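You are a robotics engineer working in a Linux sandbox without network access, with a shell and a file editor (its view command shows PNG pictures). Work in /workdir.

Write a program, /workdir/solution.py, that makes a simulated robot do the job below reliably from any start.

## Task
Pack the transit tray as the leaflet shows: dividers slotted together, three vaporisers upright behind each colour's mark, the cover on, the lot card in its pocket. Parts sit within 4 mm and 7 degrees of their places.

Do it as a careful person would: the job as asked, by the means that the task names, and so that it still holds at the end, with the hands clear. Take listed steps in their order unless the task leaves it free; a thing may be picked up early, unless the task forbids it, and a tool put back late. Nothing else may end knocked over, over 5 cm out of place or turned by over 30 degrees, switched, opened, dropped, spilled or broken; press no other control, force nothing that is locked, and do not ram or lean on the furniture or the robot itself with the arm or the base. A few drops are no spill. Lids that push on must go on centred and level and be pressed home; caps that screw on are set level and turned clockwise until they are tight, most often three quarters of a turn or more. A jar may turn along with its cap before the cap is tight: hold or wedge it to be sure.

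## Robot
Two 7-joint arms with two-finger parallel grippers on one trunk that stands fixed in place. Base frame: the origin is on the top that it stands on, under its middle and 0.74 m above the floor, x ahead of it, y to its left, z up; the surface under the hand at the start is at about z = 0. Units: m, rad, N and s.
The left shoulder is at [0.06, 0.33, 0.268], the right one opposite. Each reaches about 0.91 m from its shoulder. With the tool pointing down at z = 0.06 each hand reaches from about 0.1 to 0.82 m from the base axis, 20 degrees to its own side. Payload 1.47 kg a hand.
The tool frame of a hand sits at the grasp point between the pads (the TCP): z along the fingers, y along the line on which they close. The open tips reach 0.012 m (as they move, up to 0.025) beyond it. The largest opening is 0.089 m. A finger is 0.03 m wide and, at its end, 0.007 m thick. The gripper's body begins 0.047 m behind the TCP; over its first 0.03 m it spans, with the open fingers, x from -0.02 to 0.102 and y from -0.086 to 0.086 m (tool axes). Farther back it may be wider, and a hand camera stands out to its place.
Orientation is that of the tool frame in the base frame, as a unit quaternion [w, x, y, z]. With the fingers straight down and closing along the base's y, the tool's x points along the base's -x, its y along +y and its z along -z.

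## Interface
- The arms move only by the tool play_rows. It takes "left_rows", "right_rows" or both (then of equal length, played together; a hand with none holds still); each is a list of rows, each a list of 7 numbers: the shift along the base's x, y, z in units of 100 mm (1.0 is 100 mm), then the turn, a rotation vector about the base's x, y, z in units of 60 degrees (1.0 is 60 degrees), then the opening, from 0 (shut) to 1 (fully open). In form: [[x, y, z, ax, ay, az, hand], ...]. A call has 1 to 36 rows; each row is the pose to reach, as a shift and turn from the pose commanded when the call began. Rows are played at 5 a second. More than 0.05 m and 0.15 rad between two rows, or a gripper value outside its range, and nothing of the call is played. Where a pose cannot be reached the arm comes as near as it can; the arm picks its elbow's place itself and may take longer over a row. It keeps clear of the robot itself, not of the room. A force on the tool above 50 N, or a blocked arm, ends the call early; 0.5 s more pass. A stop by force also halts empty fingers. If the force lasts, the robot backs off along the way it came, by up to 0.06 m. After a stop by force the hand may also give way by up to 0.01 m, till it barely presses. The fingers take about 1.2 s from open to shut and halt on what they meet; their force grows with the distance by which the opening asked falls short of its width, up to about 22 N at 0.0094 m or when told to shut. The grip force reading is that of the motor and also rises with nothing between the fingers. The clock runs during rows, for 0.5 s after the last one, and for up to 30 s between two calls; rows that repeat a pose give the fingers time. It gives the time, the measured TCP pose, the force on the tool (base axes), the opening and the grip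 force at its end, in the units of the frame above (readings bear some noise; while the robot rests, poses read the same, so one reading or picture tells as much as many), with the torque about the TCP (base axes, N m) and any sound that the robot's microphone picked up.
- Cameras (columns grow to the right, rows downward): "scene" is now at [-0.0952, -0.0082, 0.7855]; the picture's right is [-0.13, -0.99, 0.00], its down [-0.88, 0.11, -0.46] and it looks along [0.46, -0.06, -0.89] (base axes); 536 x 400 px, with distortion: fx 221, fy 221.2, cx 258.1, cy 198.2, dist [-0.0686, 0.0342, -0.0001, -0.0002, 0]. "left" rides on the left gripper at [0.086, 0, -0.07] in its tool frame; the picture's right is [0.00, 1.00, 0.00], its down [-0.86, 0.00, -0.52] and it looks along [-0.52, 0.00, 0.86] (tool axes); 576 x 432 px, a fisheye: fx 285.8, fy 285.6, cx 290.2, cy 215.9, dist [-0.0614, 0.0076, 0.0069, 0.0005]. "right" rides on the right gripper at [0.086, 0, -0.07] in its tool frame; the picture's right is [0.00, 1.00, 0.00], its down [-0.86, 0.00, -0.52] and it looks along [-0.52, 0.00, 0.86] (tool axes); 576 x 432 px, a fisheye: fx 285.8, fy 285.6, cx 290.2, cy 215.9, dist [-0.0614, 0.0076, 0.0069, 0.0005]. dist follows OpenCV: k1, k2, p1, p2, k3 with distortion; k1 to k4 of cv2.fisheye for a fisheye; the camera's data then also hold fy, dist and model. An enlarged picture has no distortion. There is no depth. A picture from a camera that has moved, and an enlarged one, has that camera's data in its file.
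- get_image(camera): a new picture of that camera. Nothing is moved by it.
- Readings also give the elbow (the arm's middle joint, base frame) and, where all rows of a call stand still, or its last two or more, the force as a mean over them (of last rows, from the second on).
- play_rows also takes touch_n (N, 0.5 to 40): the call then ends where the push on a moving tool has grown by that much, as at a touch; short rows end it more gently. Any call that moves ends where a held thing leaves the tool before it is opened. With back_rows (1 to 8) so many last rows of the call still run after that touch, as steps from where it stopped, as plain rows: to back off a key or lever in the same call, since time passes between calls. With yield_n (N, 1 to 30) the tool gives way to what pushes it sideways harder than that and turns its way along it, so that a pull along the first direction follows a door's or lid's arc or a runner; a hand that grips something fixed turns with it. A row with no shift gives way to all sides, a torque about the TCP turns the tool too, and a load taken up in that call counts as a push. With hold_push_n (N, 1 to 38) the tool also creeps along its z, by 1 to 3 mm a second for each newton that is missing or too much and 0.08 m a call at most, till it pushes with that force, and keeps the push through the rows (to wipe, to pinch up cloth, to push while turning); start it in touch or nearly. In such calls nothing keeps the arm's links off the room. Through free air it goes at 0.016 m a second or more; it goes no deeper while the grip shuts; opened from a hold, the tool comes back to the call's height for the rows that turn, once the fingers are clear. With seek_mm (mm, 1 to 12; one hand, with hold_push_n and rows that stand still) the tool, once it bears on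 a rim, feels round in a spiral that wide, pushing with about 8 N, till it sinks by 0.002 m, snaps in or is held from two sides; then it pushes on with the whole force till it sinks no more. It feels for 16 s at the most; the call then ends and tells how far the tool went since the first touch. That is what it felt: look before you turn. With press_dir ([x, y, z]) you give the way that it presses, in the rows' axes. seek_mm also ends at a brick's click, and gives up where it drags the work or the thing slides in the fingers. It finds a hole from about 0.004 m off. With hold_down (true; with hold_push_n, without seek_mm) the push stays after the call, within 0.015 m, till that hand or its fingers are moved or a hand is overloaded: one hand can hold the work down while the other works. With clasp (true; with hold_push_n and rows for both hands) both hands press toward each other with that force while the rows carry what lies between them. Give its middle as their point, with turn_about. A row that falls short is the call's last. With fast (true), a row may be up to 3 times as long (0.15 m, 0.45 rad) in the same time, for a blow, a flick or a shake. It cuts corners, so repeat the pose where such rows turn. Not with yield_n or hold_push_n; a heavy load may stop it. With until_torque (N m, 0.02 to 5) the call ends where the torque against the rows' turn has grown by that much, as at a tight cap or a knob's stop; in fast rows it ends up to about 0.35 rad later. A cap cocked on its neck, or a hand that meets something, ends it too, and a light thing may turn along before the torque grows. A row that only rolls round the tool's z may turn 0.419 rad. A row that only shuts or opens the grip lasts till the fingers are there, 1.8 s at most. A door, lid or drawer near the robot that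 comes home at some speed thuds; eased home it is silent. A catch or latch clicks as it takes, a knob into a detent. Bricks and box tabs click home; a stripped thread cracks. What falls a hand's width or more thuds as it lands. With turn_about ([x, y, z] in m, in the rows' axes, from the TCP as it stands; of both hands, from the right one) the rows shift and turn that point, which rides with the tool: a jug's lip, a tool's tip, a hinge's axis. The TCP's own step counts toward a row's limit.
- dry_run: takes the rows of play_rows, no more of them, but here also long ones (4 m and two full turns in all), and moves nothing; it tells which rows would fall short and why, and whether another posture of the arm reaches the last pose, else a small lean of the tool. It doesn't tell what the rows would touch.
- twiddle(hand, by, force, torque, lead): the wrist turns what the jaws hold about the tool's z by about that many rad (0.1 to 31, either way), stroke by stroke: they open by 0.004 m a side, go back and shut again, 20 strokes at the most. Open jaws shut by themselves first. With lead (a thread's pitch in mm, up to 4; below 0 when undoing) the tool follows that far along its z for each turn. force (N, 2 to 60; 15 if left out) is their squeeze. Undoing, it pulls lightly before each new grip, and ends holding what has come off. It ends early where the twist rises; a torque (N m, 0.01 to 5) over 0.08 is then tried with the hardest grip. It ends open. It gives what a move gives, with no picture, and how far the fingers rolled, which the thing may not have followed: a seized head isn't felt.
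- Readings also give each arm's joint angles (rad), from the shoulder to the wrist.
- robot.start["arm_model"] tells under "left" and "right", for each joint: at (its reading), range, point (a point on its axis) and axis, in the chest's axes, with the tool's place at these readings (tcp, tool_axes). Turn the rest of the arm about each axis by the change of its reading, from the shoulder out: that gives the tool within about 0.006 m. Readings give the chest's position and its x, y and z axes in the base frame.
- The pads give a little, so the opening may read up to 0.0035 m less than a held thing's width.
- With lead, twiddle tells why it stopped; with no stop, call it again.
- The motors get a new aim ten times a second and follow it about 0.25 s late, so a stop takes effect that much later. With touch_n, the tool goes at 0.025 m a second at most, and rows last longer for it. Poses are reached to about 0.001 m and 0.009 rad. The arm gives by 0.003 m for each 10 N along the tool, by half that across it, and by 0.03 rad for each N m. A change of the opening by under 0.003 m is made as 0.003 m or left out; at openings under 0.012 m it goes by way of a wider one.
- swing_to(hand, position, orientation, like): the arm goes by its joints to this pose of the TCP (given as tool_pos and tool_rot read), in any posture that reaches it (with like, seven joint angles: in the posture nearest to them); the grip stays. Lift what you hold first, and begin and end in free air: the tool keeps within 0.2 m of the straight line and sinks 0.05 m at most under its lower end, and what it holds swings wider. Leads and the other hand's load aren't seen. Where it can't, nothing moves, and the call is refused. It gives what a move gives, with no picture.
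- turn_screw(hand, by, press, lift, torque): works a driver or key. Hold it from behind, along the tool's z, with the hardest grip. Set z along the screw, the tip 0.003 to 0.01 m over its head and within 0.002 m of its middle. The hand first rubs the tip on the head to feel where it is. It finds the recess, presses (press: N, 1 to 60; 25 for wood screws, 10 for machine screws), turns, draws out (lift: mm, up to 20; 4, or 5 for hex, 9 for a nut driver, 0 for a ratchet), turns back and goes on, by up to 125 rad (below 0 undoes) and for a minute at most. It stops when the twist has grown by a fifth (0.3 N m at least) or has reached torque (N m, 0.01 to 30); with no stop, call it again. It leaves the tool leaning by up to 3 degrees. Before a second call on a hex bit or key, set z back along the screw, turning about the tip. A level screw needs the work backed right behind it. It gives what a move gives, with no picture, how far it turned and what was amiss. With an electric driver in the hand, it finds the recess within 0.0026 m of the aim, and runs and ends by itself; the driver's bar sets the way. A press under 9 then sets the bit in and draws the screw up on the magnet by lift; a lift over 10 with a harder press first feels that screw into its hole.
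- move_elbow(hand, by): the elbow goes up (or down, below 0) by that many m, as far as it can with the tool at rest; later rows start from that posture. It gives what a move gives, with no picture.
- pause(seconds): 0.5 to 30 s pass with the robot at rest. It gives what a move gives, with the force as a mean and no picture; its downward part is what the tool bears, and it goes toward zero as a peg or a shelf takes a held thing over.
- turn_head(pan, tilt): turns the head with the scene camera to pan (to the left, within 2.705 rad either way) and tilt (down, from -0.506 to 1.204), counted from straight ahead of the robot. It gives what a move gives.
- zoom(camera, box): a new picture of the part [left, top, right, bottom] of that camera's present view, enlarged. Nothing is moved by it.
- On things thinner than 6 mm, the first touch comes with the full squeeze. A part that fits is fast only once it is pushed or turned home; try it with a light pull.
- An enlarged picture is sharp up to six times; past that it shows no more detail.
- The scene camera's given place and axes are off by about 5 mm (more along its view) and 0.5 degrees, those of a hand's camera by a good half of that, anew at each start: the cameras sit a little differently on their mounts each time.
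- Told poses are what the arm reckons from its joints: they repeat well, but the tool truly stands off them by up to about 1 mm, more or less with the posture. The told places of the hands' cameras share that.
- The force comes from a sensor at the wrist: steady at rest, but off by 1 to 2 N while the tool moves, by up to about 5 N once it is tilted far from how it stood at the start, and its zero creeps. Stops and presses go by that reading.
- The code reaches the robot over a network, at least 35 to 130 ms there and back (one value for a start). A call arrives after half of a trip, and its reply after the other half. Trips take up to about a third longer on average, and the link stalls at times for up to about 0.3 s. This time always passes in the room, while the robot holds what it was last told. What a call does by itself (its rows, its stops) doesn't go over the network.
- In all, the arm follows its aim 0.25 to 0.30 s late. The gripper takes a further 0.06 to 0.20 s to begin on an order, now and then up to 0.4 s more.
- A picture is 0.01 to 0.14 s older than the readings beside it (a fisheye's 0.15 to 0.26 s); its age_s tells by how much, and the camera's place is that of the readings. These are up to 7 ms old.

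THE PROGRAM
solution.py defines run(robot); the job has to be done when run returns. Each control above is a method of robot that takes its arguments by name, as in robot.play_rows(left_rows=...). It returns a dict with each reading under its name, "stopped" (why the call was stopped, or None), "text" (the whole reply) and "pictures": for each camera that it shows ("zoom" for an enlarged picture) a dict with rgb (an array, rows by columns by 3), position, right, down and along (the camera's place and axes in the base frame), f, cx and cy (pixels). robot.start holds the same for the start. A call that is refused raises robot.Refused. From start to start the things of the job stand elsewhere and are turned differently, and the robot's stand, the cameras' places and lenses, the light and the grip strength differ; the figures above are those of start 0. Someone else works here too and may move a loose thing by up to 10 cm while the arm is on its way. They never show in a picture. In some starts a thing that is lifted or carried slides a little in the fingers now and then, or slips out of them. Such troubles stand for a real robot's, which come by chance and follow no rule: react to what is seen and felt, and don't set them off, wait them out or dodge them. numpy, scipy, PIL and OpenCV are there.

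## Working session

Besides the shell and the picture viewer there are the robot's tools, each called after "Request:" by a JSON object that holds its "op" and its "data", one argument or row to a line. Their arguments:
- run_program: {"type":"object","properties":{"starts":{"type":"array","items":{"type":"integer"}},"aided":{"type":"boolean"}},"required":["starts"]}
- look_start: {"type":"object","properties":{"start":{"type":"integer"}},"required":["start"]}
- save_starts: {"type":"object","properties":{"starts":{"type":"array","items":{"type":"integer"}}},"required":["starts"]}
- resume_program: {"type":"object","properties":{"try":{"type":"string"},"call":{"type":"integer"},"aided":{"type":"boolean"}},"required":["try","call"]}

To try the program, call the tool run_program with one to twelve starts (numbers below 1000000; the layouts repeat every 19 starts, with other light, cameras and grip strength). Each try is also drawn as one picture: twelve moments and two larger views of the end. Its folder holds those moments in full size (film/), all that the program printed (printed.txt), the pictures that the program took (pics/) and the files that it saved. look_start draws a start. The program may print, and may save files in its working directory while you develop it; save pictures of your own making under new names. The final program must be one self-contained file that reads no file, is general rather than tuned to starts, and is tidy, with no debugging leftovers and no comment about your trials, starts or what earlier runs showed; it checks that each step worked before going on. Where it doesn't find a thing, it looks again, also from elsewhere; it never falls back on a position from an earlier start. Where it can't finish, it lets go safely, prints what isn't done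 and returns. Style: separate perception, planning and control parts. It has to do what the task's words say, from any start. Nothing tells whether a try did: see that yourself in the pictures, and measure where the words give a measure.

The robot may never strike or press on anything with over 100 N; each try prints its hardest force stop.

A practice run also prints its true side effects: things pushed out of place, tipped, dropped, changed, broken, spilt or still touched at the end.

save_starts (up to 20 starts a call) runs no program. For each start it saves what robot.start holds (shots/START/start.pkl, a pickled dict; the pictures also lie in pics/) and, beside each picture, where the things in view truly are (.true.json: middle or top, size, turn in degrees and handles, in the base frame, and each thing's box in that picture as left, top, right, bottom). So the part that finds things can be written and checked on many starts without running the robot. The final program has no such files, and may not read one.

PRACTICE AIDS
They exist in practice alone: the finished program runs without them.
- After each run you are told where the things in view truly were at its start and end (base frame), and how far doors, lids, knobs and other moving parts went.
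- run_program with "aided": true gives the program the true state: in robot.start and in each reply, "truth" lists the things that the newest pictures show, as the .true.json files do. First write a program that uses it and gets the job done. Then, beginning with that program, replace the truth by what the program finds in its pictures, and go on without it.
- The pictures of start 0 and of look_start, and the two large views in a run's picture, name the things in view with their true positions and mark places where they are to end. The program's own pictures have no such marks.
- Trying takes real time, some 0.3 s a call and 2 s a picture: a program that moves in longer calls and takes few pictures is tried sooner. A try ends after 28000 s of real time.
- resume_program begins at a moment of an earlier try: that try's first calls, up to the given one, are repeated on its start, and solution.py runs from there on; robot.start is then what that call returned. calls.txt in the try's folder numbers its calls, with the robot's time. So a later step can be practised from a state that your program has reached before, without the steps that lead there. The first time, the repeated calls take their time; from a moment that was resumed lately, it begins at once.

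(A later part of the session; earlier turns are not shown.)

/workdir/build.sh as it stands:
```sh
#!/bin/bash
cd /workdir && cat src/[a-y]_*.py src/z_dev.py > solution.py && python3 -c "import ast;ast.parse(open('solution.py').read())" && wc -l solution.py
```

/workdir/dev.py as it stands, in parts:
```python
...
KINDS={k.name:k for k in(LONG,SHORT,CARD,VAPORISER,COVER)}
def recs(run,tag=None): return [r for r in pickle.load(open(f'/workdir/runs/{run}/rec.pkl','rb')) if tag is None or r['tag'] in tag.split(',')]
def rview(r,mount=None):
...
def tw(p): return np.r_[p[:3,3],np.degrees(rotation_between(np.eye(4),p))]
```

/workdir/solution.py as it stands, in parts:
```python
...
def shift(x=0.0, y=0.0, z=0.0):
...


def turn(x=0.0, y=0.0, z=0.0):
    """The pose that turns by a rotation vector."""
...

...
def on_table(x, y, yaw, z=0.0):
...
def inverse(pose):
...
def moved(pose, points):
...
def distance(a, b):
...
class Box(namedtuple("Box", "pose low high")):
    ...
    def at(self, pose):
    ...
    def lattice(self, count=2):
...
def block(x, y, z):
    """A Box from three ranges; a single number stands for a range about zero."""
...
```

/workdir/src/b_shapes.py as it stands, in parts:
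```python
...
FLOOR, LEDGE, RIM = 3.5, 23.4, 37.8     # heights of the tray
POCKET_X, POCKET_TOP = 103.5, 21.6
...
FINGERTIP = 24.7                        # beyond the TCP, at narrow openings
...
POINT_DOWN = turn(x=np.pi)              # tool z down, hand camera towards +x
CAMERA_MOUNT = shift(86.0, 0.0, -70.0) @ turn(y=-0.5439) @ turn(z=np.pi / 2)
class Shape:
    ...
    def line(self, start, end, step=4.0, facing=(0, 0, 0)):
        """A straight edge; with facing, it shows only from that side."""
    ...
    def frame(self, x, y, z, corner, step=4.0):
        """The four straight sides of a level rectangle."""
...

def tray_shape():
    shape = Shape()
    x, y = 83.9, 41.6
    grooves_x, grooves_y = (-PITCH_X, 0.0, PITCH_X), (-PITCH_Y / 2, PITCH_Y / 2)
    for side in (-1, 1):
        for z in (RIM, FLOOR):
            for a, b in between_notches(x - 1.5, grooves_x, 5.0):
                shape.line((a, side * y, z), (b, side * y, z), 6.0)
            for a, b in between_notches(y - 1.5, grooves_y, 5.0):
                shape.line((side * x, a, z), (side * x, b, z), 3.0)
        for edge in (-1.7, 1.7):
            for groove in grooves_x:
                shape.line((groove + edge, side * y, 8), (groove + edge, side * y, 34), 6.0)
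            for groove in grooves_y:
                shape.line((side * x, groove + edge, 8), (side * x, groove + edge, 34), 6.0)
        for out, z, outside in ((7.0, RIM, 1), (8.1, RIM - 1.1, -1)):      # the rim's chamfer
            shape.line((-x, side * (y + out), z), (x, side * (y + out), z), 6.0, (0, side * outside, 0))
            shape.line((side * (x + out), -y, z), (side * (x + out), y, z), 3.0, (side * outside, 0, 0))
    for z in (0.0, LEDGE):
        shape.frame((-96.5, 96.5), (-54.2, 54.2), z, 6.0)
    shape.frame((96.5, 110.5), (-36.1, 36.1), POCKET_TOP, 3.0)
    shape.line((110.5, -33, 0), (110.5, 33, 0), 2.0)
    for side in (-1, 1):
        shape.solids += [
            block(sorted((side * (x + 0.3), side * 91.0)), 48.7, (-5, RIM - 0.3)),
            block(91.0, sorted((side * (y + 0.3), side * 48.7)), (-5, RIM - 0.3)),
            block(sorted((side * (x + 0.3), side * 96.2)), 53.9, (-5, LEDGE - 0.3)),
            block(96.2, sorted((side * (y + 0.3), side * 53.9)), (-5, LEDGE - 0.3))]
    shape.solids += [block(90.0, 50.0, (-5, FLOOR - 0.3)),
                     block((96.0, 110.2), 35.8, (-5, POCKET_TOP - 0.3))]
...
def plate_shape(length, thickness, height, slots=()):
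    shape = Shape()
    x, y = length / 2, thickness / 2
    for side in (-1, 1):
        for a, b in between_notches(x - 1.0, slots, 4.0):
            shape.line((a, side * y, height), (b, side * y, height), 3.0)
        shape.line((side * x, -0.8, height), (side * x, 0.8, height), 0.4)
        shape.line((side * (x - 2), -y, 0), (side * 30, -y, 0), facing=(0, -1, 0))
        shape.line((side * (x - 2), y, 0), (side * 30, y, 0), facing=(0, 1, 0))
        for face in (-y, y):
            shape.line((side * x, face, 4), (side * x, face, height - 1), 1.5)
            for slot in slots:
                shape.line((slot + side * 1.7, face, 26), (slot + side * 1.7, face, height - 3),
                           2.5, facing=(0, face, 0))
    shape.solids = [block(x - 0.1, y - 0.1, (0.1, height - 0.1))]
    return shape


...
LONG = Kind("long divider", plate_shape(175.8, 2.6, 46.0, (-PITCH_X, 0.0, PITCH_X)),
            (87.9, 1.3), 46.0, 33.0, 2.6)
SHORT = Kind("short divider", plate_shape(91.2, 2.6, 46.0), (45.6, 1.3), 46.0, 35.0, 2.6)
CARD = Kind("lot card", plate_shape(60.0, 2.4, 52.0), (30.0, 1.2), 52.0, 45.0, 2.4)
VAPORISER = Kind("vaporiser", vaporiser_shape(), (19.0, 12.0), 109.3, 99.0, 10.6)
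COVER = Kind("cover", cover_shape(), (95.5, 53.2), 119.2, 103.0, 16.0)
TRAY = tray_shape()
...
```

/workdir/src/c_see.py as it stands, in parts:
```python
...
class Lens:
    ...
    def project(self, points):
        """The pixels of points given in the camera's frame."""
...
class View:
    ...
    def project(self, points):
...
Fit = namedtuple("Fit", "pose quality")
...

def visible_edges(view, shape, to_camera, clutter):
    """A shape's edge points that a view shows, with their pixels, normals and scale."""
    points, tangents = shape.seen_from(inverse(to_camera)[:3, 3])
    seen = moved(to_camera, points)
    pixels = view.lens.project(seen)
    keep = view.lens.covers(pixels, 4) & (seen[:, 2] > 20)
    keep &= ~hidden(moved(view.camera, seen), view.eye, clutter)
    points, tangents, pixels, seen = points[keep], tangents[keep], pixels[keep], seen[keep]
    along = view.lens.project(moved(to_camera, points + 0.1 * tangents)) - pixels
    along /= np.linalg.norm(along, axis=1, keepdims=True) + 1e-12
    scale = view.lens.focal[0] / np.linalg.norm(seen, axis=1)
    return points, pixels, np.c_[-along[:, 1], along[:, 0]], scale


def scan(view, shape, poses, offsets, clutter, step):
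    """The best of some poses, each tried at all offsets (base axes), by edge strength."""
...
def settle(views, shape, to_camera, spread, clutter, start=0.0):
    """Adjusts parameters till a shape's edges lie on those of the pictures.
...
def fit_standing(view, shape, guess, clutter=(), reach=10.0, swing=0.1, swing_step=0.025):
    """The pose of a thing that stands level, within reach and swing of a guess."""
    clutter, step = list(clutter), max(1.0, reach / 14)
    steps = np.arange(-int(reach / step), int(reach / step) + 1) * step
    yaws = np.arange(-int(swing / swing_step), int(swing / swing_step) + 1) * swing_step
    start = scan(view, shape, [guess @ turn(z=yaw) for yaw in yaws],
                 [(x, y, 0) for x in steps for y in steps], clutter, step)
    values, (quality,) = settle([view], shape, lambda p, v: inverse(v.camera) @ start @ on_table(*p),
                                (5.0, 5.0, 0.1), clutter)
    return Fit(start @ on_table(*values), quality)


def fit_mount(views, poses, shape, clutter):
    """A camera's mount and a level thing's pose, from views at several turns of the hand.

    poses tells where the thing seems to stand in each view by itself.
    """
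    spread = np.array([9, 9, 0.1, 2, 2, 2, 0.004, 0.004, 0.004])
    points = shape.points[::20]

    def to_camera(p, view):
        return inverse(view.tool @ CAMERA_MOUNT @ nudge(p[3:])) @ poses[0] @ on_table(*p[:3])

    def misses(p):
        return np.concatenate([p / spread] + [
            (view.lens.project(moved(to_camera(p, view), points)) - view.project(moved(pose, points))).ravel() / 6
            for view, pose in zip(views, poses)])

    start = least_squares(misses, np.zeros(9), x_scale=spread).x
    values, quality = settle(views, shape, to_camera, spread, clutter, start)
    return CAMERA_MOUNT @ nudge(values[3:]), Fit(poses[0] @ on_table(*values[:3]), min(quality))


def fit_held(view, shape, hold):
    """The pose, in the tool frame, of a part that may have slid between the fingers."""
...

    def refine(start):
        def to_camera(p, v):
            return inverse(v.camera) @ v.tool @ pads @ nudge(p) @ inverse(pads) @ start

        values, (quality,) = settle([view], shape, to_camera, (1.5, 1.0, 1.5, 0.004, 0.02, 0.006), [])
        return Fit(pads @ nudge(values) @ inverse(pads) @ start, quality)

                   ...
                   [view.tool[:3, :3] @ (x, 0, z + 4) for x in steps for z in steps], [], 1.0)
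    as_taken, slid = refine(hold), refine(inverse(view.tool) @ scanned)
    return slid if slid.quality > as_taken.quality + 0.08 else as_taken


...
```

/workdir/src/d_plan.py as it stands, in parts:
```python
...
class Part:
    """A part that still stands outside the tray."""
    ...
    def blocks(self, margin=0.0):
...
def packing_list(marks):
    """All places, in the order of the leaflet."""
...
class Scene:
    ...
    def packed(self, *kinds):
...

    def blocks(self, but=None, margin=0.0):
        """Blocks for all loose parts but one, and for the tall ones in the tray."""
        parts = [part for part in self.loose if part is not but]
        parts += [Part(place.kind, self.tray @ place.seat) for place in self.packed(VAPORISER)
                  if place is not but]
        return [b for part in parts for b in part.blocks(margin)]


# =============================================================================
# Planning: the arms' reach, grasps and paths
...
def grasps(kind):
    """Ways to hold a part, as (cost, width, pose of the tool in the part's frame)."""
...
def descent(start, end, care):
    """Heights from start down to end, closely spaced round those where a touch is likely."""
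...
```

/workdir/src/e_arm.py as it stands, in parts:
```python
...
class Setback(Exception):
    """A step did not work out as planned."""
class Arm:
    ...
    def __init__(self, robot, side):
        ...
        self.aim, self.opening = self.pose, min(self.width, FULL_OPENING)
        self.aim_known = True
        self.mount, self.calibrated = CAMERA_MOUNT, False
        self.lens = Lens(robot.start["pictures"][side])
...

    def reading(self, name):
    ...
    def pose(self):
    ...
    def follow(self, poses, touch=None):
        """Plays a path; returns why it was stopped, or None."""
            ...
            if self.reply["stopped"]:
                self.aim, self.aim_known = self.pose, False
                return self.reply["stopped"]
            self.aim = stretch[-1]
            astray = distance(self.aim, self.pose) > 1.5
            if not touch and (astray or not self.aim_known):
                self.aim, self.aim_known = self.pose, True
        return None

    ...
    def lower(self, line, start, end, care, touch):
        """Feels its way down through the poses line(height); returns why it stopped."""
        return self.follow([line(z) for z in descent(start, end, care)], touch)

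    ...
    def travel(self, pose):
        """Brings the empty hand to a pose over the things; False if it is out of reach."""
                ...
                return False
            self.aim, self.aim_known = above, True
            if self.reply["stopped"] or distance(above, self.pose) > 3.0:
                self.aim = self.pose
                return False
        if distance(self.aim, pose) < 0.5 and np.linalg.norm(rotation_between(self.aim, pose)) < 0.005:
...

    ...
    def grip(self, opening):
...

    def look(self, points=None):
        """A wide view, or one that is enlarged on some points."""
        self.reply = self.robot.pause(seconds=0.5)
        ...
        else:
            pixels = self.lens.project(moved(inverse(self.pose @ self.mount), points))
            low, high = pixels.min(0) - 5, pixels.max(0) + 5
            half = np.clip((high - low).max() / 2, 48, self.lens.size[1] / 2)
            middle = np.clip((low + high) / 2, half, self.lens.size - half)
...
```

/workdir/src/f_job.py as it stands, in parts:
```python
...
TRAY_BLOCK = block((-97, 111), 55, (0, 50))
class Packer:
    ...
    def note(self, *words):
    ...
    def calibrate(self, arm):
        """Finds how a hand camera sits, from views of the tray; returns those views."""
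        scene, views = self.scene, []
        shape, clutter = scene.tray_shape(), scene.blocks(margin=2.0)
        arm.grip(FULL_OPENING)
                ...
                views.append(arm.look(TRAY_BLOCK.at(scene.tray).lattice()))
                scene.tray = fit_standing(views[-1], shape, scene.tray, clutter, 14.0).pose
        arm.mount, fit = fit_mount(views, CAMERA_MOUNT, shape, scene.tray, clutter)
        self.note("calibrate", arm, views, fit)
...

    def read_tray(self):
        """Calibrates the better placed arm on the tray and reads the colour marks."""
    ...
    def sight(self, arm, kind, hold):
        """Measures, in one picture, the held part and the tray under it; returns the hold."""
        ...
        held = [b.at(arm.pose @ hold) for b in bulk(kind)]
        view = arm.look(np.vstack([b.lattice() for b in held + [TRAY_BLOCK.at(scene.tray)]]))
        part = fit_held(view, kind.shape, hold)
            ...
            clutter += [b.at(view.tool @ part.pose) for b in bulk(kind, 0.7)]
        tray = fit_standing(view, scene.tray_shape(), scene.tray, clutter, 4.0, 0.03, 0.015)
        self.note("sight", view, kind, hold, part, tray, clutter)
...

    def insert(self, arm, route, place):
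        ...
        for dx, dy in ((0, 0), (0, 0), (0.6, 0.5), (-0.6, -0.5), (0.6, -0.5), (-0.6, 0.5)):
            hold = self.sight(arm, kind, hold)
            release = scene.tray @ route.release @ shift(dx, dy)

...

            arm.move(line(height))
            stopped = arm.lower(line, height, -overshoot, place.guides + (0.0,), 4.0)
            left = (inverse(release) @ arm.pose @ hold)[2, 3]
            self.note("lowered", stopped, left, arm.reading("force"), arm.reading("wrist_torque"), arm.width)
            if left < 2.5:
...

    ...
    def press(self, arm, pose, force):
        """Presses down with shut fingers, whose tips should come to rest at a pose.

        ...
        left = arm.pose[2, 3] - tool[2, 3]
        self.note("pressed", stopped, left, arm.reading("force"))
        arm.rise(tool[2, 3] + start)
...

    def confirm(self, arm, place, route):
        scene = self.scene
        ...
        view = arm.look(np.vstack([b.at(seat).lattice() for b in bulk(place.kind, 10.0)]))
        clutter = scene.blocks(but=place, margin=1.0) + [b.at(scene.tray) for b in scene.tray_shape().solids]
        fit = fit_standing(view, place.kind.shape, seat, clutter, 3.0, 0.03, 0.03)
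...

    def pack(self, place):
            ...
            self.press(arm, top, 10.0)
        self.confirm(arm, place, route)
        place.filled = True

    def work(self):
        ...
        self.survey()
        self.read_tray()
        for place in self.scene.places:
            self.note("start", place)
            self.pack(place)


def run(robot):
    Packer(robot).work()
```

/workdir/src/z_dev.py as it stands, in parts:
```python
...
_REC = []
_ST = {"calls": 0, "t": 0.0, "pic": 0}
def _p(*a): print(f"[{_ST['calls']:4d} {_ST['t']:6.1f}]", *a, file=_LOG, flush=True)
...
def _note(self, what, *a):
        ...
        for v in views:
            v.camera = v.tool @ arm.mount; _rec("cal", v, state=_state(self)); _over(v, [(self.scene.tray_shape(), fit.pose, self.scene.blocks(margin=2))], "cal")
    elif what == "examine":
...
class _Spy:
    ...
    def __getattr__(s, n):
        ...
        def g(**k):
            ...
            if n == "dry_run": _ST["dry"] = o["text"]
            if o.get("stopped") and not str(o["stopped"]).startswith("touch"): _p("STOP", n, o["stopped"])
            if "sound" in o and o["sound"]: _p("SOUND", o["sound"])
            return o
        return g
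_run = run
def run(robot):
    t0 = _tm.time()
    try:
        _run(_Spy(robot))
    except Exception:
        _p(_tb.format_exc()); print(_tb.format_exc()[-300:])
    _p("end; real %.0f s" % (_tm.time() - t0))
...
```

View /workdir/v/a.png

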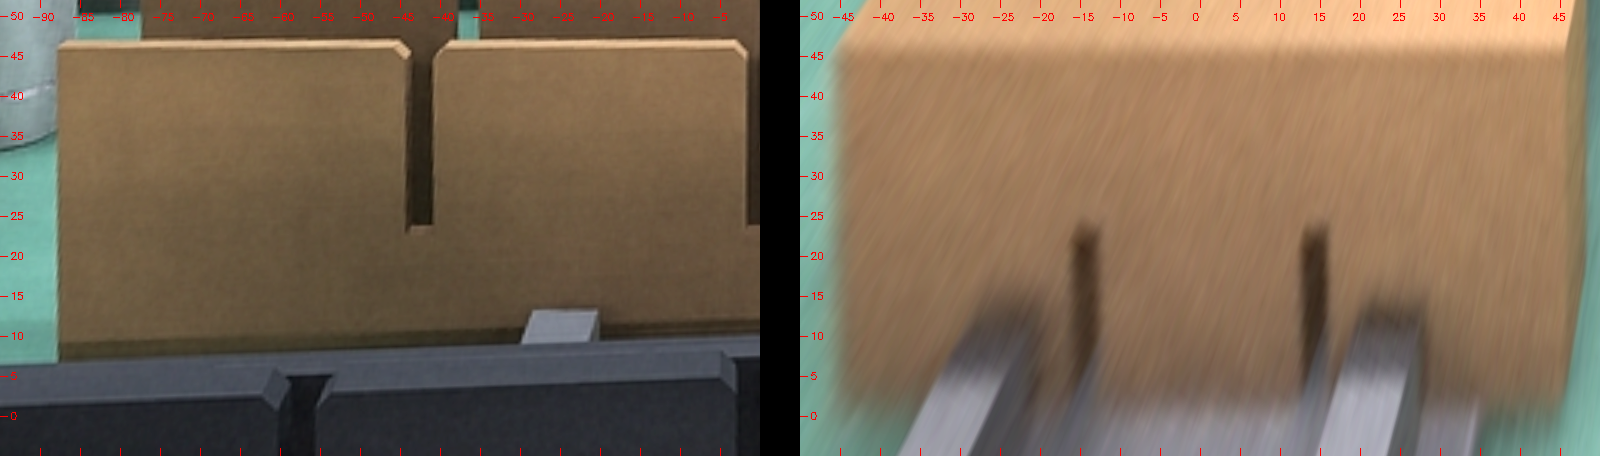

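```bash
cd /workdir && python3 - <<'EOF'
def sub(f,a,b,n=1):
    s=open(f).read();assert s.count(a)>=1,(f,a);open(f,'w').write(s.replace(a,b))
B,C,D,E,F,Z=['src/'+x for x in('b_shapes.py','c_see.py','d_plan.py','e_arm.py','f_job.py','z_dev.py')]
sub(B,"""    shape.frame((96.5, 110.5), (-36.1, 36.1), POCKET_TOP, 3.0)
""","""        shape.line((98, side * 36.2, POCKET_TOP), (108, side * 36.2, POCKET_TOP), 2.0)
    shape.line((110.8, -33, POCKET_TOP), (110.8, 33, POCKET_TOP), 2.0)
""".replace("        shape.line((98","    for side in (-1, 1):\n        shape.line((98"))
sub(B,"""        shape.line((side * x, -0.8, height), (side * x, 0.8, height), 0.4)
""","""        shape.line((side * x, -0.7, height), (side * x, 0.7, height), 0.14)
        shape.line((side * x, -0.7, 0), (side * x, 0.7, 0), 0.2, facing=(side, 0, 0))
        for slot in slots:
            shape.line((slot + side * 3.2, -0.6, height), (slot + side * 3.2, 0.6, height), 0.3)
""")
sub(B,"shape.line((a, side * y, height), (b, side * y, height), 3.0)","shape.line((a, side * y, height), (b, side * y, height), 4.0)")
sub(B,"shape.line((side * x, face, 4), (side * x, face, height - 1), 1.5)","shape.line((side * x, face, 4), (side * x, face, height - 1), 3.0)")
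s=open(C).read();a=s.index("    start = scan(view, shape, [guess @ turn");b=s.index("def fit_mount")
s=s[:a]+'''    scanned = scan(view, shape, [guess @ turn(z=yaw) for yaw in yaws],
                   [(x, y, 0) for x in steps for y in steps], clutter, step)

    def refine(start):
        values, (quality,) = settle([view], shape, lambda p, v: inverse(v.camera) @ start @ on_table(*p),
                                    (5.0, 5.0, 0.1), clutter)
        return Fit(start @ on_table(*values), quality)

    as_guessed, elsewhere = refine(guess), refine(scanned)
    return elsewhere if elsewhere.quality > as_guessed.quality + 0.02 else as_guessed


'''+s[b:]
s=s.replace('''    def refine(start):
        def to_camera(p, v):''','''    def refine(start, freedom):
        def to_camera(p, v):''').replace("(1.5, 1.0, 1.5, 0.004, 0.02, 0.006), [])","\n                                    (1.0, 1.0, 0.4 * freedom, 0.004, 0.004 * freedom, 0.006), [])").replace("to_camera, \n","to_camera,\n")
s=s.replace("as_taken, slid = refine(hold), refine(inverse(view.tool) @ scanned)","as_taken, slid = refine(hold, 1.0), refine(inverse(view.tool) @ scanned, 5.0)")
open(C,'w').write(s)
s=open(D).read();a=s.index("    def tray_shape");b=s.index("# ====",a)
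s=s[:a]+'''    def blocks(self, but=None, margin=0.0):
        """Blocks for all parts but one, whether loose or packed."""
        parts = [part for part in self.loose if part is not but]
        parts += [Part(place.kind, self.tray @ place.seat) for place in self.packed(LONG, SHORT, VAPORISER)
                  if place is not but]
        return [b for part in parts for b in part.blocks(margin)]


'''+s[b:]
open(D,'w').write(s)
sub(E,"""            pixels = self.lens.project(moved(inverse(self.pose @ self.mount), points))
""","""            ahead = points[moved(inverse(self.pose @ self.mount), points) @ (0, 1, -0.25) < 0]
            pixels = self.lens.project(moved(inverse(self.pose @ self.mount), ahead))
""".replace("""            ahead = points[moved(inverse(self.pose @ self.mount), points) @ (0, 1, -0.25) < 0]
            pixels = self.lens.project(moved(inverse(self.pose @ self.mount), ahead))
""","""            pixels = self.lens.project(moved(inverse(self.pose @ self.mount), points))
            pixels[:, 1] = np.minimum(pixels[:, 1], lowest)
"""))
sub(E,'''    def look(self, points=None):
        """A wide view, or one that is enlarged on some points."""''','''    def look(self, points=None, lowest=400):
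        """A wide view, or one that is enlarged on those of some points above a pixel row."""''')
sub(E,'''        return self.follow([line(z) for z in descent(start, end, care)], touch)''','''        stopped = self.follow([line(z) for z in descent(start, end, care)], touch)
        if stopped:
            rise = line(1.0)[:3, 3] - line(0.0)[:3, 3]
            self.aim = line((self.pose[:3, 3] - line(0.0)[:3, 3]) @ rise)
        return stopped''')
sub(E,'''                self.aim, self.aim_known = self.pose, False
''','''                self.aim = self.pose
''')
sub(E,'''            astray = distance(self.aim, self.pose) > 1.5
            if not touch and (astray or not self.aim_known):
                self.aim, self.aim_known = self.pose, True
''','''            if not touch and distance(self.aim, self.pose) > 1.3:
                self.aim = self.pose
''')
sub(E,"        self.aim_known = True\n","");sub(E,"self.aim, self.aim_known = above, True","self.aim = above")
s=open(F).read()
s=s.replace('''        scene, views = self.scene, []
        shape, clutter = scene.tray_shape(), scene.blocks(margin=2.0)''','''        scene, views, poses = self.scene, [], []
        clutter = scene.blocks(margin=2.0)''').replace('''                scene.tray = fit_standing(views[-1], shape, scene.tray, clutter, 14.0).pose
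        arm.mount, fit = fit_mount(views, CAMERA_MOUNT, shape, scene.tray, clutter)''','''                poses.append(fit_standing(views[-1], TRAY, scene.tray, clutter, 14.0).pose)
        arm.mount, fit = fit_mount(views, poses, TRAY, clutter)''')
s=s.replace("fit_standing(view, scene.tray_shape(), scene.tray","fit_standing(view, TRAY, scene.tray").replace("for b in scene.tray_shape().solids]","for b in TRAY.solids]")
s=s.replace("view = arm.look(np.vstack([b.lattice() for b in held + [TRAY_BLOCK.at(scene.tray)]]))","view = arm.look(np.vstack([b.lattice() for b in held + [TRAY_BLOCK.at(scene.tray)]]), 300)")
s=s.replace("hold = self.sight(arm, kind, hold)","hold = self.sight(arm, kind, route.hold)")
s=s.replace("place.guides + (0.0,), 4.0)","place.guides + (0.0,), {VAPORISER.name: 6.0, CARD.name: 3.0}.get(kind.name, 10.0))")
s=s.replace('''            self.note("lowered", stopped, left, arm.reading("force"), arm.reading("wrist_torque"), arm.width)''','''            self.note("lowered", bool(stopped), left, arm.reading("force"), arm.width, "off", arm.pose[:3, 3] - arm.aim[:3, 3])''')
s=s.replace('''self.note("pressed", stopped,''','''self.note("pressed", bool(stopped),''')
s=s.replace('''        self.confirm(arm, place, route)
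        place''','''        if place.kind is CARD:
            self.right_card(arm)
        self.confirm(arm, place, route)
        place''')
s=s.replace('''    def confirm(''','''    def right_card(self, arm):
        """Tips the leaning card upright with the side of the shut fingers and presses it home."""
        def fingers(edge, z):
            return self.scene.tray @ shift(edge + 16.0, 0, z + FINGERTIP) @ POINT_DOWN

        top = FLOOR + CARD.height
        arm.grip(0.0)
        if not arm.travel(fingers(POCKET_X + 22.0, 135.0)):
            raise Setback("the card is out of reach")
        self.note("card", arm.look(block((90, 125), 40, (0, 70)).at(self.scene.tray).lattice()), [])
        arm.lower(lambda z: fingers(POCKET_X + 22.0, z), 135.0, top + 3.0, (), 4.0)
        stopped = arm.follow([fingers(edge, top + 3.0) for edge in np.linspace(POCKET_X + 21, POCKET_X + 2.5, 14)], 4.0)
        self.note("tipped", bool(stopped), arm.reading("force"))
        arm.rise(top + 25.0 + FINGERTIP)
        self.note("card", arm.look(block((90, 125), 40, (0, 70)).at(self.scene.tray).lattice()), [])
        self.press(arm, self.scene.tray @ shift(POCKET_X + 12.0, 0, top), 5.0)
        arm.rise(140.0 + FINGERTIP)

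    def confirm(''')
open(F,'w').write(s)
sub(Z,"self.scene.tray_shape()","TRAY")
sub(Z,'''if o.get("stopped") and not str(o["stopped"]).startswith("touch"):''','''if o.get("stopped") and "as much as was asked" not in str(o["stopped"]):''')
sub(Z,'''            if "sound" in o and o["sound"]: _p("SOUND", o["sound"])''','''            if n != "dry_run" and ("sound" in o["text"].lower() or "heard" in o["text"].lower()): _p("SOUND", [l for l in o["text"].split("\\n") if "sound" in l.lower() or "heard" in l.lower()])''')
sub(Z,'''        _run(_Spy(robot))
''','''        if RESUME: _resume(_Spy(robot))
        else: _run(_Spy(robot))
''')
sub(Z,'''print(_tb.format_exc()[-300:])''','''print(_tb.format_exc().strip().split("\\n")[-1])''')
s=open(Z).read()
s=s.replace("_run = run\n",'''def _resume(robot):
    st, first, call = _pk.loads(_b64.b64decode(RESUME))
    _ST["calls"] = call
    for side in ("left", "right"): first["pictures"][side]["rgb"] = np.zeros((432, 576, 3), np.uint8)
    robot.start = {**first, **{k: v for k, v in robot.start.items() if k != "pictures"}, "arm_model": first["arm_model"]}
    P = Packer(robot); K = {k.name: k for k in (LONG, SHORT, CARD, VAPORISER, COVER)}
    P.scene.tray, P.busy = np.array(st["tray"]), st["busy"]
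    P.scene.loose = [Part(K[n], np.array(p), c) for n, p, c in st["loose"]]; P.scene.places = packing_list(st["marks"])
    for p, f in zip(P.scene.places, st["filled"]): p.filled = f
    for side, d in st["arms"].items():
        for k, v in d.items(): setattr(P.arms[side], k, np.array(v) if isinstance(v, list) else v)
    RESUME_HOOK(P)
def RESUME_HOOK(P): P.fill()
RESUME = ""
_run = run
''').replace('''    t0 = _tm.time()
''','''    t0 = _tm.time()
    if not RESUME: _REC.append(dict(tag="first", start={**robot.start, "pictures": {k: dict(v, rgb=None) for k, v in robot.start["pictures"].items()}}))
''')
open(Z,'w').write(s)
sub(F,'''        self.read_tray()
        for place in self.scene.places:
            self.note("start", place)
            self.pack(place)
''','''        self.read_tray()
        self.fill()

    def fill(self):
        for place in self.scene.places:
            if not place.filled:
                self.note("start", place)
                self.pack(place)
''')
EOF
cat > resume.py <<'EOF'
"""usage: resume.py RUN INDEX_OF_PLACE [first_run] [hook.py] -> builds solution.py for resume; prints the call"""
import sys,pickle,base64,subprocess,numpy as np
run,k=sys.argv[1],int(sys.argv[2]);R=pickle.load(open(f'runs/{run}/rec.pkl','rb'))
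first=[r for r in pickle.load(open(f'runs/{sys.argv[3] if len(sys.argv)>3 else run}/rec.pkl','rb')) if r['tag']=='first'][0]['start']
r=[r for r in R if r['tag']=='state' and sum(r['state']['filled'])==k][0]
def plain(x):
    if isinstance(x,dict): return {a:plain(b) for a,b in x.items()}
    if isinstance(x,(list,tuple)): return [plain(a) for a in x]
    return x.tolist() if isinstance(x,(np.ndarray,np.generic)) else x
subprocess.run('./build.sh');s=open('solution.py').read()
s=s.replace('RESUME = ""','RESUME = "%s"'%base64.b64encode(pickle.dumps((plain(r['state']),plain(first),r['call']))).decode())
if len(sys.argv)>4: s+='\n'+open(sys.argv[4]).read()
open('solution.py','w').write(s);print('resume at call',r['call'])
EOF
./build.sh; cat > t9.py <<'EOF'
from dev import *
for r in recs('008_start0','sight'):
    v=rview(r);k=KINDS[r['kind']];h0=inverse(next(grasps(k))[2])
    f=fit_held(v,k.shape,h0);print(r['call'],tw(inverse(h0)@f.pose),'%.2f'%f.quality)
EOF
python3 t9.py
```

```text
1501 solution.py
68 [-0.12 -0.45  0.12  0.   -0.01 -0.13] 0.76
89 [ 0.14 -0.48  0.19  0.   -0.01 -0.12] 0.81
94 [ 0.13 -0.45  0.23  0.   -0.02 -0.12] 0.93
115 [ 0.27 -0.51 -0.05  0.01  0.06 -0.05] 0.95
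120 [ 0.28 -0.46 -0.05  0.    0.06 -0.05] 0.90
125 [ 0.31 -0.4  -0.05  0.    0.06 -0.11] 0.91
130 [ 0.31 -0.4  -0.05 -0.01  0.06 -0.12] 0.90
135 [ 0.26 -0.42 -0.04 -0.01  0.06 -0.09] 0.86
140 [ 0.35 -0.42 -0.05 -0.    0.06 -0.09] 0.86
```

Request:
{"op": "run_program", "data": {
  "starts": [0,15,4]
}}

```text
start 0: the program ran to its end; ended at 661 s after 387 calls; force stops 1, the hardest at 50 N; side effects: none; picture: runs/009_start0/film.png
truly, at the start (base frame, m): transit tray middle [0.286, -0.068, 0.019], turned -86.0 degrees; long divider middle [0.379, -0.056, 0.027], turned -91.0 degrees; long divider middle [0.403, -0.057, 0.027], turned -91.0 degrees; short divider middle [0.427, -0.057, 0.027], turned -91.0 degrees; short divider middle [0.451, -0.057, 0.027], turned -91.0 degrees; short divider middle [0.475, -0.057, 0.027], turned -91.0 degrees; lot card middle [0.499, -0.058, 0.03], turned -91.0 degrees; pink vaporiser middle [0.5, 0.184, 0.055], turned -63.0 degrees; pink vaporiser middle [0.354, 0.175, 0.055], turned -67.0 degrees; pink vaporiser middle [0.12, 0.176, 0.055], turned -114.0 degrees; orange vaporiser middle [0.431, 0.159, 0.055], turned -120.0 degrees; orange vaporiser middle [0.13, 0.044, 0.055], turned -59.0 degrees; orange vaporiser middle [0.127, 0.111, 0.055], turned 14.0 degrees; white vaporiser middle [0.217, 0.146, 0.055], turned -90.0 degrees; white vaporiser middle [0.492, 0.028, 0.055], turned -108.0 degrees; white vaporiser middle [0.473, 0.094, 0.055], turned -88.0 degrees
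truly, at the end (base frame, m): transit tray middle [0.286, -0.068, 0.019], turned -86.0 degrees; long divider middle [0.3, -0.061, 0.027], turned -87.0 degrees; long divider middle [0.271, -0.063, 0.027], turned -87.0 degrees; short divider middle [0.285, -0.062, 0.027], turned -177.0 degrees; short divider middle [0.283, -0.019, 0.027], turned -177.0 degrees; short divider middle [0.288, -0.104, 0.027], turned -177.0 degrees; lot card middle [0.498, -0.058, 0.03], turned -91.0 degrees; pink vaporiser middle [0.253, 0.0, 0.059], turned 93.0 degrees; pink vaporiser middle [0.282, 0.002, 0.059], turned -87.0 degrees; pink vaporiser middle [0.31, 0.004, 0.059], turned -86.0 degrees; orange vaporiser middle [0.313, -0.038, 0.059], turned -87.0 degrees; orange vaporiser middle [0.255, -0.042, 0.059], turned -86.0 degrees; orange vaporiser middle [0.284, -0.04, 0.059], turned 93.0 degrees; white vaporiser middle [0.287, -0.083, 0.059], turned -87.0 degrees; white vaporiser middle [0.492, 0.028, 0.055], turned -108.0 degrees; white vaporiser middle [0.314, -0.081, 0.059], turned -86.0 degrees
<run_path>.Setback: the right arm was held up: stopped in row 6 (right hand): the force on the tool passed its limit at 50 N (the readings are from after the stop); the commanded pose is now the measured one

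start 15: the program ran to its end; ended at 842 s after 502 calls; force stops 0; side effects: none; picture: runs/009_start15/film.png
truly, at the start (base frame, m): transit tray middle [0.244, -0.296, 0.019], turned -106.0 degrees; long divider middle [0.37, -0.246, 0.027], turned -75.0 degrees; long divider middle [0.393, -0.24, 0.027], turned -75.0 degrees; short divider middle [0.416, -0.234, 0.027], turned -75.0 degrees; short divider middle [0.439, -0.227, 0.027], turned -75.0 degrees; short divider middle [0.462, -0.221, 0.027], turned -75.0 degrees; lot card middle [0.485, -0.215, 0.03], turned -75.0 degrees; pink vaporiser middle [0.452, 0.043, 0.055], turned -131.0 degrees; pink vaporiser middle [0.376, -0.036, 0.055], turned -84.0 degrees; pink vaporiser middle [0.138, 0.024, 0.055], turned -127.0 degrees; orange vaporiser middle [0.479, -0.084, 0.055], turned -66.0 degrees; orange vaporiser middle [0.216, -0.117, 0.055], turned -77.0 degrees; orange vaporiser middle [0.226, -0.026, 0.055], turned -88.0 degrees; white vaporiser middle [0.281, -0.042, 0.055], turned -100.0 degrees; white vaporiser middle [0.362, -0.11, 0.055], turned -69.0 degrees; white vaporiser middle [0.414, -0.115, 0.055], turned -83.0 degrees
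truly, at the end (base frame, m): transit tray middle [0.243, -0.295, 0.019], turned -106.0 degrees; long divider middle [0.259, -0.292, 0.027], turned -106.0 degrees; long divider middle [0.231, -0.284, 0.027], turned -106.0 degrees; short divider middle [0.245, -0.289, 0.027], turned -16.0 degrees; short divider middle [0.256, -0.248, 0.027], turned -15.0 degrees; short divider middle [0.234, -0.329, 0.027], turned -16.0 degrees; lot card middle [0.218, -0.388, 0.03], turned -16.0 degrees; pink vaporiser middle [0.234, -0.219, 0.059], turned -106.0 degrees; pink vaporiser middle [0.263, -0.229, 0.059], turned -105.0 degrees; pink vaporiser middle [0.29, -0.234, 0.059], turned -106.0 degrees; orange vaporiser middle [0.223, -0.261, 0.059], turned -105.0 degrees; orange vaporiser middle [0.278, -0.275, 0.059], turned -106.0 degrees; orange vaporiser middle [0.251, -0.268, 0.059], turned -105.0 degrees; white vaporiser middle [0.212, -0.3, 0.059], turned -106.0 degrees; white vaporiser middle [0.238, -0.308, 0.059], turned -106.0 degrees; white vaporiser middle [0.267, -0.316, 0.059], turned -105.0 degrees

start 4: the program ran to its end; ended at 69 s after 54 calls; force stops 0; side effects: none; picture: runs/009_start4/film.png
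truly, at the start (base frame, m): transit tray middle [0.229, -0.043, 0.019], turned -93.0 degrees; long divider middle [0.327, -0.05, 0.027], turned -89.0 degrees; long divider middle [0.351, -0.049, 0.027], turned -89.0 degrees; short divider middle [0.375, -0.049, 0.027], turned -89.0 degrees; short divider middle [0.399, -0.048, 0.027], turned -89.0 degrees; short divider middle [0.423, -0.048, 0.027], turned -89.0 degrees; lot card middle [0.447, -0.048, 0.03], turned -89.0 degrees; pink vaporiser middle [0.388, 0.277, 0.055], turned 102.0 degrees; pink vaporiser middle [0.302, 0.22, 0.055], turned -90.0 degrees; pink vaporiser middle [0.118, 0.246, 0.055], turned -96.0 degrees; orange vaporiser middle [0.427, 0.09, 0.055], turned -121.0 degrees; orange vaporiser middle [0.095, 0.094, 0.055], turned -99.0 degrees; orange vaporiser middle [0.095, 0.15, 0.055], turned -96.0 degrees; white vaporiser middle [0.202, 0.226, 0.055], turned -95.0 degrees; white vaporiser middle [0.21, 0.125, 0.055], turned -85.0 degrees; white vaporiser middle [0.357, 0.115, 0.055], turned -60.0 degrees
truly, at the end (base frame, m): transit tray middle [0.229, -0.043, 0.019], turned -93.0 degrees; long divider middle [0.327, -0.05, 0.027], turned -89.0 degrees; long divider middle [0.351, -0.049, 0.027], turned -89.0 degrees; short divider middle [0.375, -0.049, 0.027], turned -89.0 degrees; short divider middle [0.399, -0.048, 0.027], turned -89.0 degrees; short divider middle [0.423, -0.048, 0.027], turned -89.0 degrees; lot card middle [0.447, -0.048, 0.03], turned -89.0 degrees; pink vaporiser middle [0.388, 0.277, 0.055], turned 102.0 degrees; pink vaporiser middle [0.302, 0.22, 0.055], turned -90.0 degrees; pink vaporiser middle [0.118, 0.246, 0.055], turned -96.0 degrees; orange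 vaporiser middle [0.427, 0.09, 0.055], turned -121.0 degrees; orange vaporiser middle [0.095, 0.094, 0.055], turned -99.0 degrees; orange vaporiser middle [0.095, 0.15, 0.055], turned -96.0 degrees; white vaporiser middle [0.202, 0.226, 0.055], turned -95.0 degrees; white vaporiser middle [0.21, 0.125, 0.055], turned -85.0 degrees; white vaporiser middle [0.357, 0.115, 0.055], turned -60.0 degrees
<run_path>.Setback: the tray was not seen clearly
```

```bash
cd /workdir; cut -c1-130 runs/009_start15/log.txt | grep -v '^ ' | grep -v gripped; grep -v '^ ' runs/009_start4/log.txt | cut -c1-200; tail -32 runs/009_start0/log.txt | cut -c1-200
```

```text
[  54   73.2] calibrate right 4 mount [ 2.8 -3.7 -2.3  0.  -0.2 -0.2] tray [ 245.  -289.  -105.5] q 0.74
[  54   73.2] marks ['pink', 'orange', 'white', 'teal'] 0.99995834
[  54   73.2] ===== long divider
[  62   81.5] examine  long divider [ 369.6 -245.9  -74.7] moved [ 5.3 -3.8  1.3] q 0.93
[  69   94.4] sight hold [ 0.   0.6  0.1 -0.1  0.1 -0. ] q 0.84 tray [-0.3  0.1 -0. ] q 0.80
[  71  104.1] lowered True 0.2 [0.5 0.3 0.9] 2.4 off [ 0.8 -0.1  0. ]
[  75  108.2] confirm [ 0.1 -0.2 -0. ] q 0.91
[  75  108.2] ===== long divider
[  83  115.8] examine  long divider [ 392.9 -239.7  -74.7] moved [ 5.3 -3.5  1.3] q 0.87
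[  90  129.3] sight hold [ 0.1  0.6  0.1 -0.1 -0.  -0. ] q 0.92 tray [ 0. -0.  0.] q 0.83
[  92  140.0] lowered True 0.6 [-0.1 -0.4  0.9] 2.4 off [0.5 0.4 0. ]
[  96  143.6] confirm [-0.  -0.1  0. ] q 0.92
[  96  143.6] ===== short divider
[ 104  152.5] examine  short divider [ 415.4 -233.6  -74.7] moved [ 4.5 -3.2  1.3] q 0.95
[ 111  166.7] sight hold [-0.4 -0.7  0.   0.1  0.   0. ] q 0.85 tray [ 0.  -0.3  0.1] q 0.84
[ 113  177.5] lowered False -0.3 [ 0.  -0.6  0.1] 2.4 off [ 0.2 -0.6 -0.3]
[ 118  190.2] pressed True 0.0 [0.9 0.3 0.9]
[ 121  192.8] confirm [-0.  -0.3 -0.1] q 1.00
[ 121  192.8] ===== short divider
[ 129  201.0] examine  short divider [ 438.2 -227.3  -74.7] moved [ 4.1 -2.7  1.3] q 0.95
[ 136  215.1] sight hold [-0.7 -0.7  0.   0.1  0.   0. ] q 0.94 tray [ 0.2  0.2 -0. ] q 0.74
[ 138  223.6] lowered True 18.3 [-0.4  0.1  0.2] 2.4 off [ 0.1 -0.1  0. ]
[ 141  225.7] sight hold [-0.7 -0.7  0.   0.   0.   0. ] q 0.92 tray [0.1 0.1 0.1] q 0.95
[ 143  231.1] lowered True 18.4 [-0.9  0.1  0.2] 2.4 off [0.7 0.4 0. ]
[ 146  233.1] sight hold [-0.7 -0.7  0.1  0.   0.  -0. ] q 0.92 tray [ 0.2  0.1 -0. ] q 0.95
[ 148  238.6] lowered True 19.3 [ 0.2 -0.4 -0.6] 2.4 off [-0.1  0.1  0. ]
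[ 151  240.6] sight hold [-0.7 -0.7  0.1 -0.  -0.  -0. ] q 0.92 tray [-0.2 -0.1 -0. ] q 0.94
[ 153  248.3] lowered False 0.8 [ 0.3  0.2 -0.1] 2.4 off [0.2 0.3 0.8]
[ 158  260.9] pressed True 0.1 [ 0.1 -0.1  0.8]
[ 161  263.5] confirm [-0.6  0.  -0.1] q 1.00
[ 161  263.5] ===== short divider
[ 169  271.8] examine  short divider [ 461.1 -221.1  -74.7] moved [ 3.7 -2.3  1.3] q 0.97
[ 176  286.0] sight hold [-0.2 -0.7 -0.   0.1  0.   0.1] q 0.84 tray [ 0.1  0.8 -0.1] q 0.72
[ 178  294.5] lowered True 19.0 [0.1 0.5 0.6] 2.4 off [-0.2  0.2 -0. ]
[ 181  296.5] sight hold [-0.2 -0.7 -0.  -0.   0.  -0. ] q 0.89 tray [-0.4 -1.   0. ] q 0.90
[ 183  304.1] lowered False 0.4 [ 0.6  0.1 -0.1] 2.4 off [ 0.1 -0.1  0.4]
[ 188  316.1] pressed True 0.1 [ 0.6 -0.1  0.6]
[ 191  318.7] confirm [-0.4 -0.3 -0. ] q 1.00
[ 191  318.7] ===== pink vaporiser
[ 199  327.9] examine pink vaporiser [375.  -36.   96.5] moved [ 2.5 -3.5 -3.5] q 0.96
[ 206  339.3] sight hold [ 0.2 -0.3  0.1 -0.5  0.1  0.1] q 0.85 tray [ 0.8  0.1 -0. ] q 0.78
[ 208  350.2] lowered True 0.6 [ 0.3  0.3 -0.1] 10.9 off [0.6 0.  0. ]
[ 212  353.6] confirm [-0.1  0.1  0.4] q 0.96
[ 212  353.6] ===== pink vaporiser
[ 220  362.9] examine pink vaporiser [138.1  23.6  54.7] moved [ 3.1 -3.9  4.7] q 0.91
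[ 227  375.0] sight hold [-0.2 -0.   0.2  0.4 -0.1  0.1] q 0.96 tray [-0.5 -0.3  0. ] q 0.77
[ 229  385.8] lowered True 0.2 [0.4 0.4 0.3] 10.9 off [0.6 0.3 0. ]
[ 233  389.4] confirm [-0.4  0.7  0.7] q 0.89
[ 233  389.4] ===== pink vaporiser
[ 241  398.2] examine pink vaporiser [451.6  42.8  49.7] moved [ 4.1 -2.2  9.7] q 0.92
[ 248  410.7] sight hold [-0.4 -0.2  0.2  0.3 -0.1  0. ] q 0.96 tray [-0.2 -0.1 -0.1] q 0.75
[ 250  421.3] lowered True 0.5 [0.2 0.2 0.2] 10.9 off [0.6 0.  0. ]
[ 254  424.9] confirm [-0.1  0.3  0.5] q 0.91
[ 254  424.9] ===== orange vaporiser
[ 262  434.5] examine orange vaporiser [225.6 -26.5  93.4] moved [ 3.1 -4.  -6.6] q 0.90
[ 269  446.2] sight hold [ 0.5 -0.6 -0.   0.1 -0.1  0. ] q 0.94 tray [0.  0.1 0.1] q 0.74
[ 271  457.2] lowered True 0.7 [0.4 0.4 0.4] 10.9 off [ 0.7 -0.   0. ]
[ 275  460.6] confirm [0.1 0.8 0.6] q 0.81
[ 275  460.6] ===== orange vaporiser
[ 283  468.3] examine orange vaporiser [ 216.  -117.3  104.5] moved [ 3.5 -4.8  4.5] q 0.94
[ 290  479.4] sight hold [ 0.2 -0.5  0.   0.1 -0.1  0. ] q 0.94 tray [-0.  -0.4 -0. ] q 0.75
[ 292  489.9] lowered False 0.4 [-0.4  0.8  4.2] 10.9 off [0.9 0.2 2.9]
[ 296  493.7] confirm [-0.1  0.9 -0.1] q 0.93
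[ 296  493.7] ===== orange vaporiser
[ 304  504.1] examine orange vaporiser [479.4 -83.8 115.6] moved [ 4.4 -3.8  5.6] q 0.93
[ 311  516.1] sight hold [-0.2  0.   0.   0.4 -0.1  0.1] q 0.96 tray [-0.2  0.3 -0.1] q 0.70
[ 313  527.1] lowered True 0.6 [0.3 0.5 0.2] 10.9 off [0.7 0.5 0. ]
[ 317  530.7] confirm [ 0.8 -0.1  0.5] q 0.91
[ 317  530.7] ===== white vaporiser
[ 325  539.7] examine white vaporiser [ 362.1 -110.1  110.2] moved [ 4.6 -2.6 10.2] q 0.77
[ 332  551.2] sight hold [ 0.1  0.   0.1  0.2 -0.1  0.1] q 0.46 tray [-0.1 -0.2  0.2] q 0.77
[ 334  561.7] lowered False 0.4 [ 0.3 -0.5  3.3] 10.9 off [-0.2  0.8  2.9]
[ 338  565.5] confirm [ 0.3 -0.3 -0.1] q 0.91
[ 338  565.5] ===== white vaporiser
[ 346  574.7] examine white vaporiser [ 414.5 -115.2   98.5] moved [ 4.5 -2.7 -1.5] q 0.89
[ 353  587.0] sight hold [-0.3 -0.3 -0.   0.2 -0.   0.1] q 0.90 tray [-0.1 -0.2 -0.1] q 0.74
[ 355  597.8] lowered True 0.7 [-0.3  0.5  0.2] 10.9 off [ 0.7 -0.1  0. ]
[ 359  601.2] confirm [0.6 1.1 0.5] q 0.88
[ 359  601.2] ===== white vaporiser
[ 367  611.2] examine white vaporiser [280.9 -42.4  79.7] moved [ 3.4 -2.4  9.7] q 0.79
[ 374  623.1] sight hold [ 0.4  0.1  0.1  0.4 -0.1  0.1] q 0.88 tray [ 0.1  0.3 -0. ] q 0.86
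[ 376  633.9] lowered True 0.4 [0.7 0.5 0.2] 10.9 off [0.4 0.2 0. ]
[ 380  637.3] confirm [-0.5  0.3 -0. ] q 0.89
[ 380  637.3] ===== teal vaporiser
[ 388  648.1] examine teal vaporiser [388.6  64.4  58.4] moved [ 3.6 -3.1 -1.6] q 0.90
[ 395  661.1] sight hold [-0.  -0.5  0.1  0.1 -0.1  0. ] q 0.72 tray [-0.5 -0.4  0.1] q 0.84
[ 397  671.8] lowered True 0.3 [ 0.2  0.3 -0.1] 10.9 off [0.4 0.5 0. ]
[ 401  675.4] confirm [-0.4 -0.3  0.7] q 0.91
[ 401  675.4] ===== teal vaporiser
[ 409  685.2] examine teal vaporiser [ 314.1 -134.4  101.9] moved [ 4.1 -1.9  1.9] q 0.89
[ 416  696.7] sight hold [-0.1 -0.4  0.   0.1 -0.1 -0. ] q 0.74 tray [ 0.3  0.2 -0.2] q 0.80
[ 418  707.3] lowered True 0.4 [0.3 0.6 0.3] 10.9 off [ 0.3 -0.1  0. ]
[ 422  710.7] confirm [-0.1 -0.3 -0. ] q 0.93
[ 422  710.7] ===== teal vaporiser
[ 430  719.3] examine teal vaporiser [227.5  50.6  94. ] moved [ 2.5 -1.9 -6. ] q 0.89
[ 437  731.9] sight hold [ 0.1 -0.6  0.   0.1 -0.1  0. ] q 0.69 tray [-0.2  0.2  0.1] q 0.93
[ 439  742.6] lowered True 0.1 [0.1 0.4 0.4] 10.9 off [0.5 0.2 0. ]
[ 443  746.2] confirm [0.1 0.  0.7] q 0.93
[ 443  746.2] ===== cover
[ 451  754.6] examine  cover [ 242.9 -523.8    3.8] moved [ 5.4 -1.3 -0.2] q 0.82
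[ 458  767.2] sight hold [ 0.5 -0.4  0.4  0.1 -0.1  0. ] q 0.59 tray [-2.6 -0.4 -0.2] q 0.41
[ 460  775.8] lowered True 1.8 [-0.5 -2.8 -1.8] 16.0 off [ 0.3 -1.3  0. ]
[ 464  779.2] confirm [2.2 0.2 0.1] q 0.62
[ 464  779.2] ===== lot card
[ 472  789.3] examine  lot card [ 483.7 -215.2  -74.8] moved [ 3.  -2.2  1.2] q 0.95
[ 479  803.8] sight hold [-0.1 -0.5  0.   0.1 -0.   0. ] q 0.90 tray [3.2 0.5 0.2] q 0.56
[ 481  811.9] lowered False -0.2 [0.3 0.  0.1] 2.4 off [ 0.1 -0.4 -0.3]
[ 490  823.0] card
[ 492  830.6] tipped False [ 0.3  0.6 -0.3]
[ 495  832.6] card
[ 498  839.0] pressed True -0.1 [0.2 0.9 0.8]
[ 502  842.4] confirm [0.1 0.1 0. ] q 0.95
[ 502  842.4] end; real 1432 s
[  54   69.3] calibrate left 4 mount [-1.1 -1.4 -2.3 -0.  -0.   0. ] tray [227.6 -34.4 -93. ] q 0.26
[  54   69.3] Traceback (most recent call last):
<run_path>.Setback: the tray was not seen clearly

[  54   69.3] end; real 106 s
[ 382  649.8] ===== white vaporiser
[ 387  661.0] STOP play_rows stopped in row 6 (right hand): the force on the tool passed its limit at 50 N (the readings are from after the stop); the commanded pose is now the measured one
[ 387  661.0] Traceback (most recent call last):
  File "solution.py", line 1497, in run
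    else: _run(_Spy(robot))
          ~~~~^^^^^^^^^^^^^
  File "solution.py", line 1400, in run
    Packer(robot).work()
    ~~~~~~~~~~~~~~~~~~^^
  File "solution.py", line 1390, in work
    self.fill()
    ~~~~~~~~~^^
  File "solution.py", line 1396, in fill
    self.pack(place)
    ~~~~~~~~~^^^^^^^
  File "solution.py", line 1372, in pack
    arm, route = self.pick(part, place)
                 ~~~~~~~~~^^^^^^^^^^^^^
  File "solution.py", line 1259, in pick
    arm, route = self.approach(part, place)
                 ~~~~~~~~~~~~~^^^^^^^^^^^^^
  File "solution.py", line 1238, in approach
    if arm.travel(route.lookout) and arm.reaches(
       ~~~~~~~~~~^^^^^^^^^^^^^^^
  File "solution.py", line 1111, in travel
    self.move(pose)
    ~~~~~~~~~^^^^^^
  File "solution.py", line 1073, in move
    raise Setback(f"the {self.side} arm was held up: {stopped}")
<run_path>.Setback: the right arm was held up: stopped in row 6 (right hand): the force on the tool passed its limit at 50 N (the readings are from after the stop); the commanded pose is now the measu

[ 387  661.0] end; real 1013 s
```

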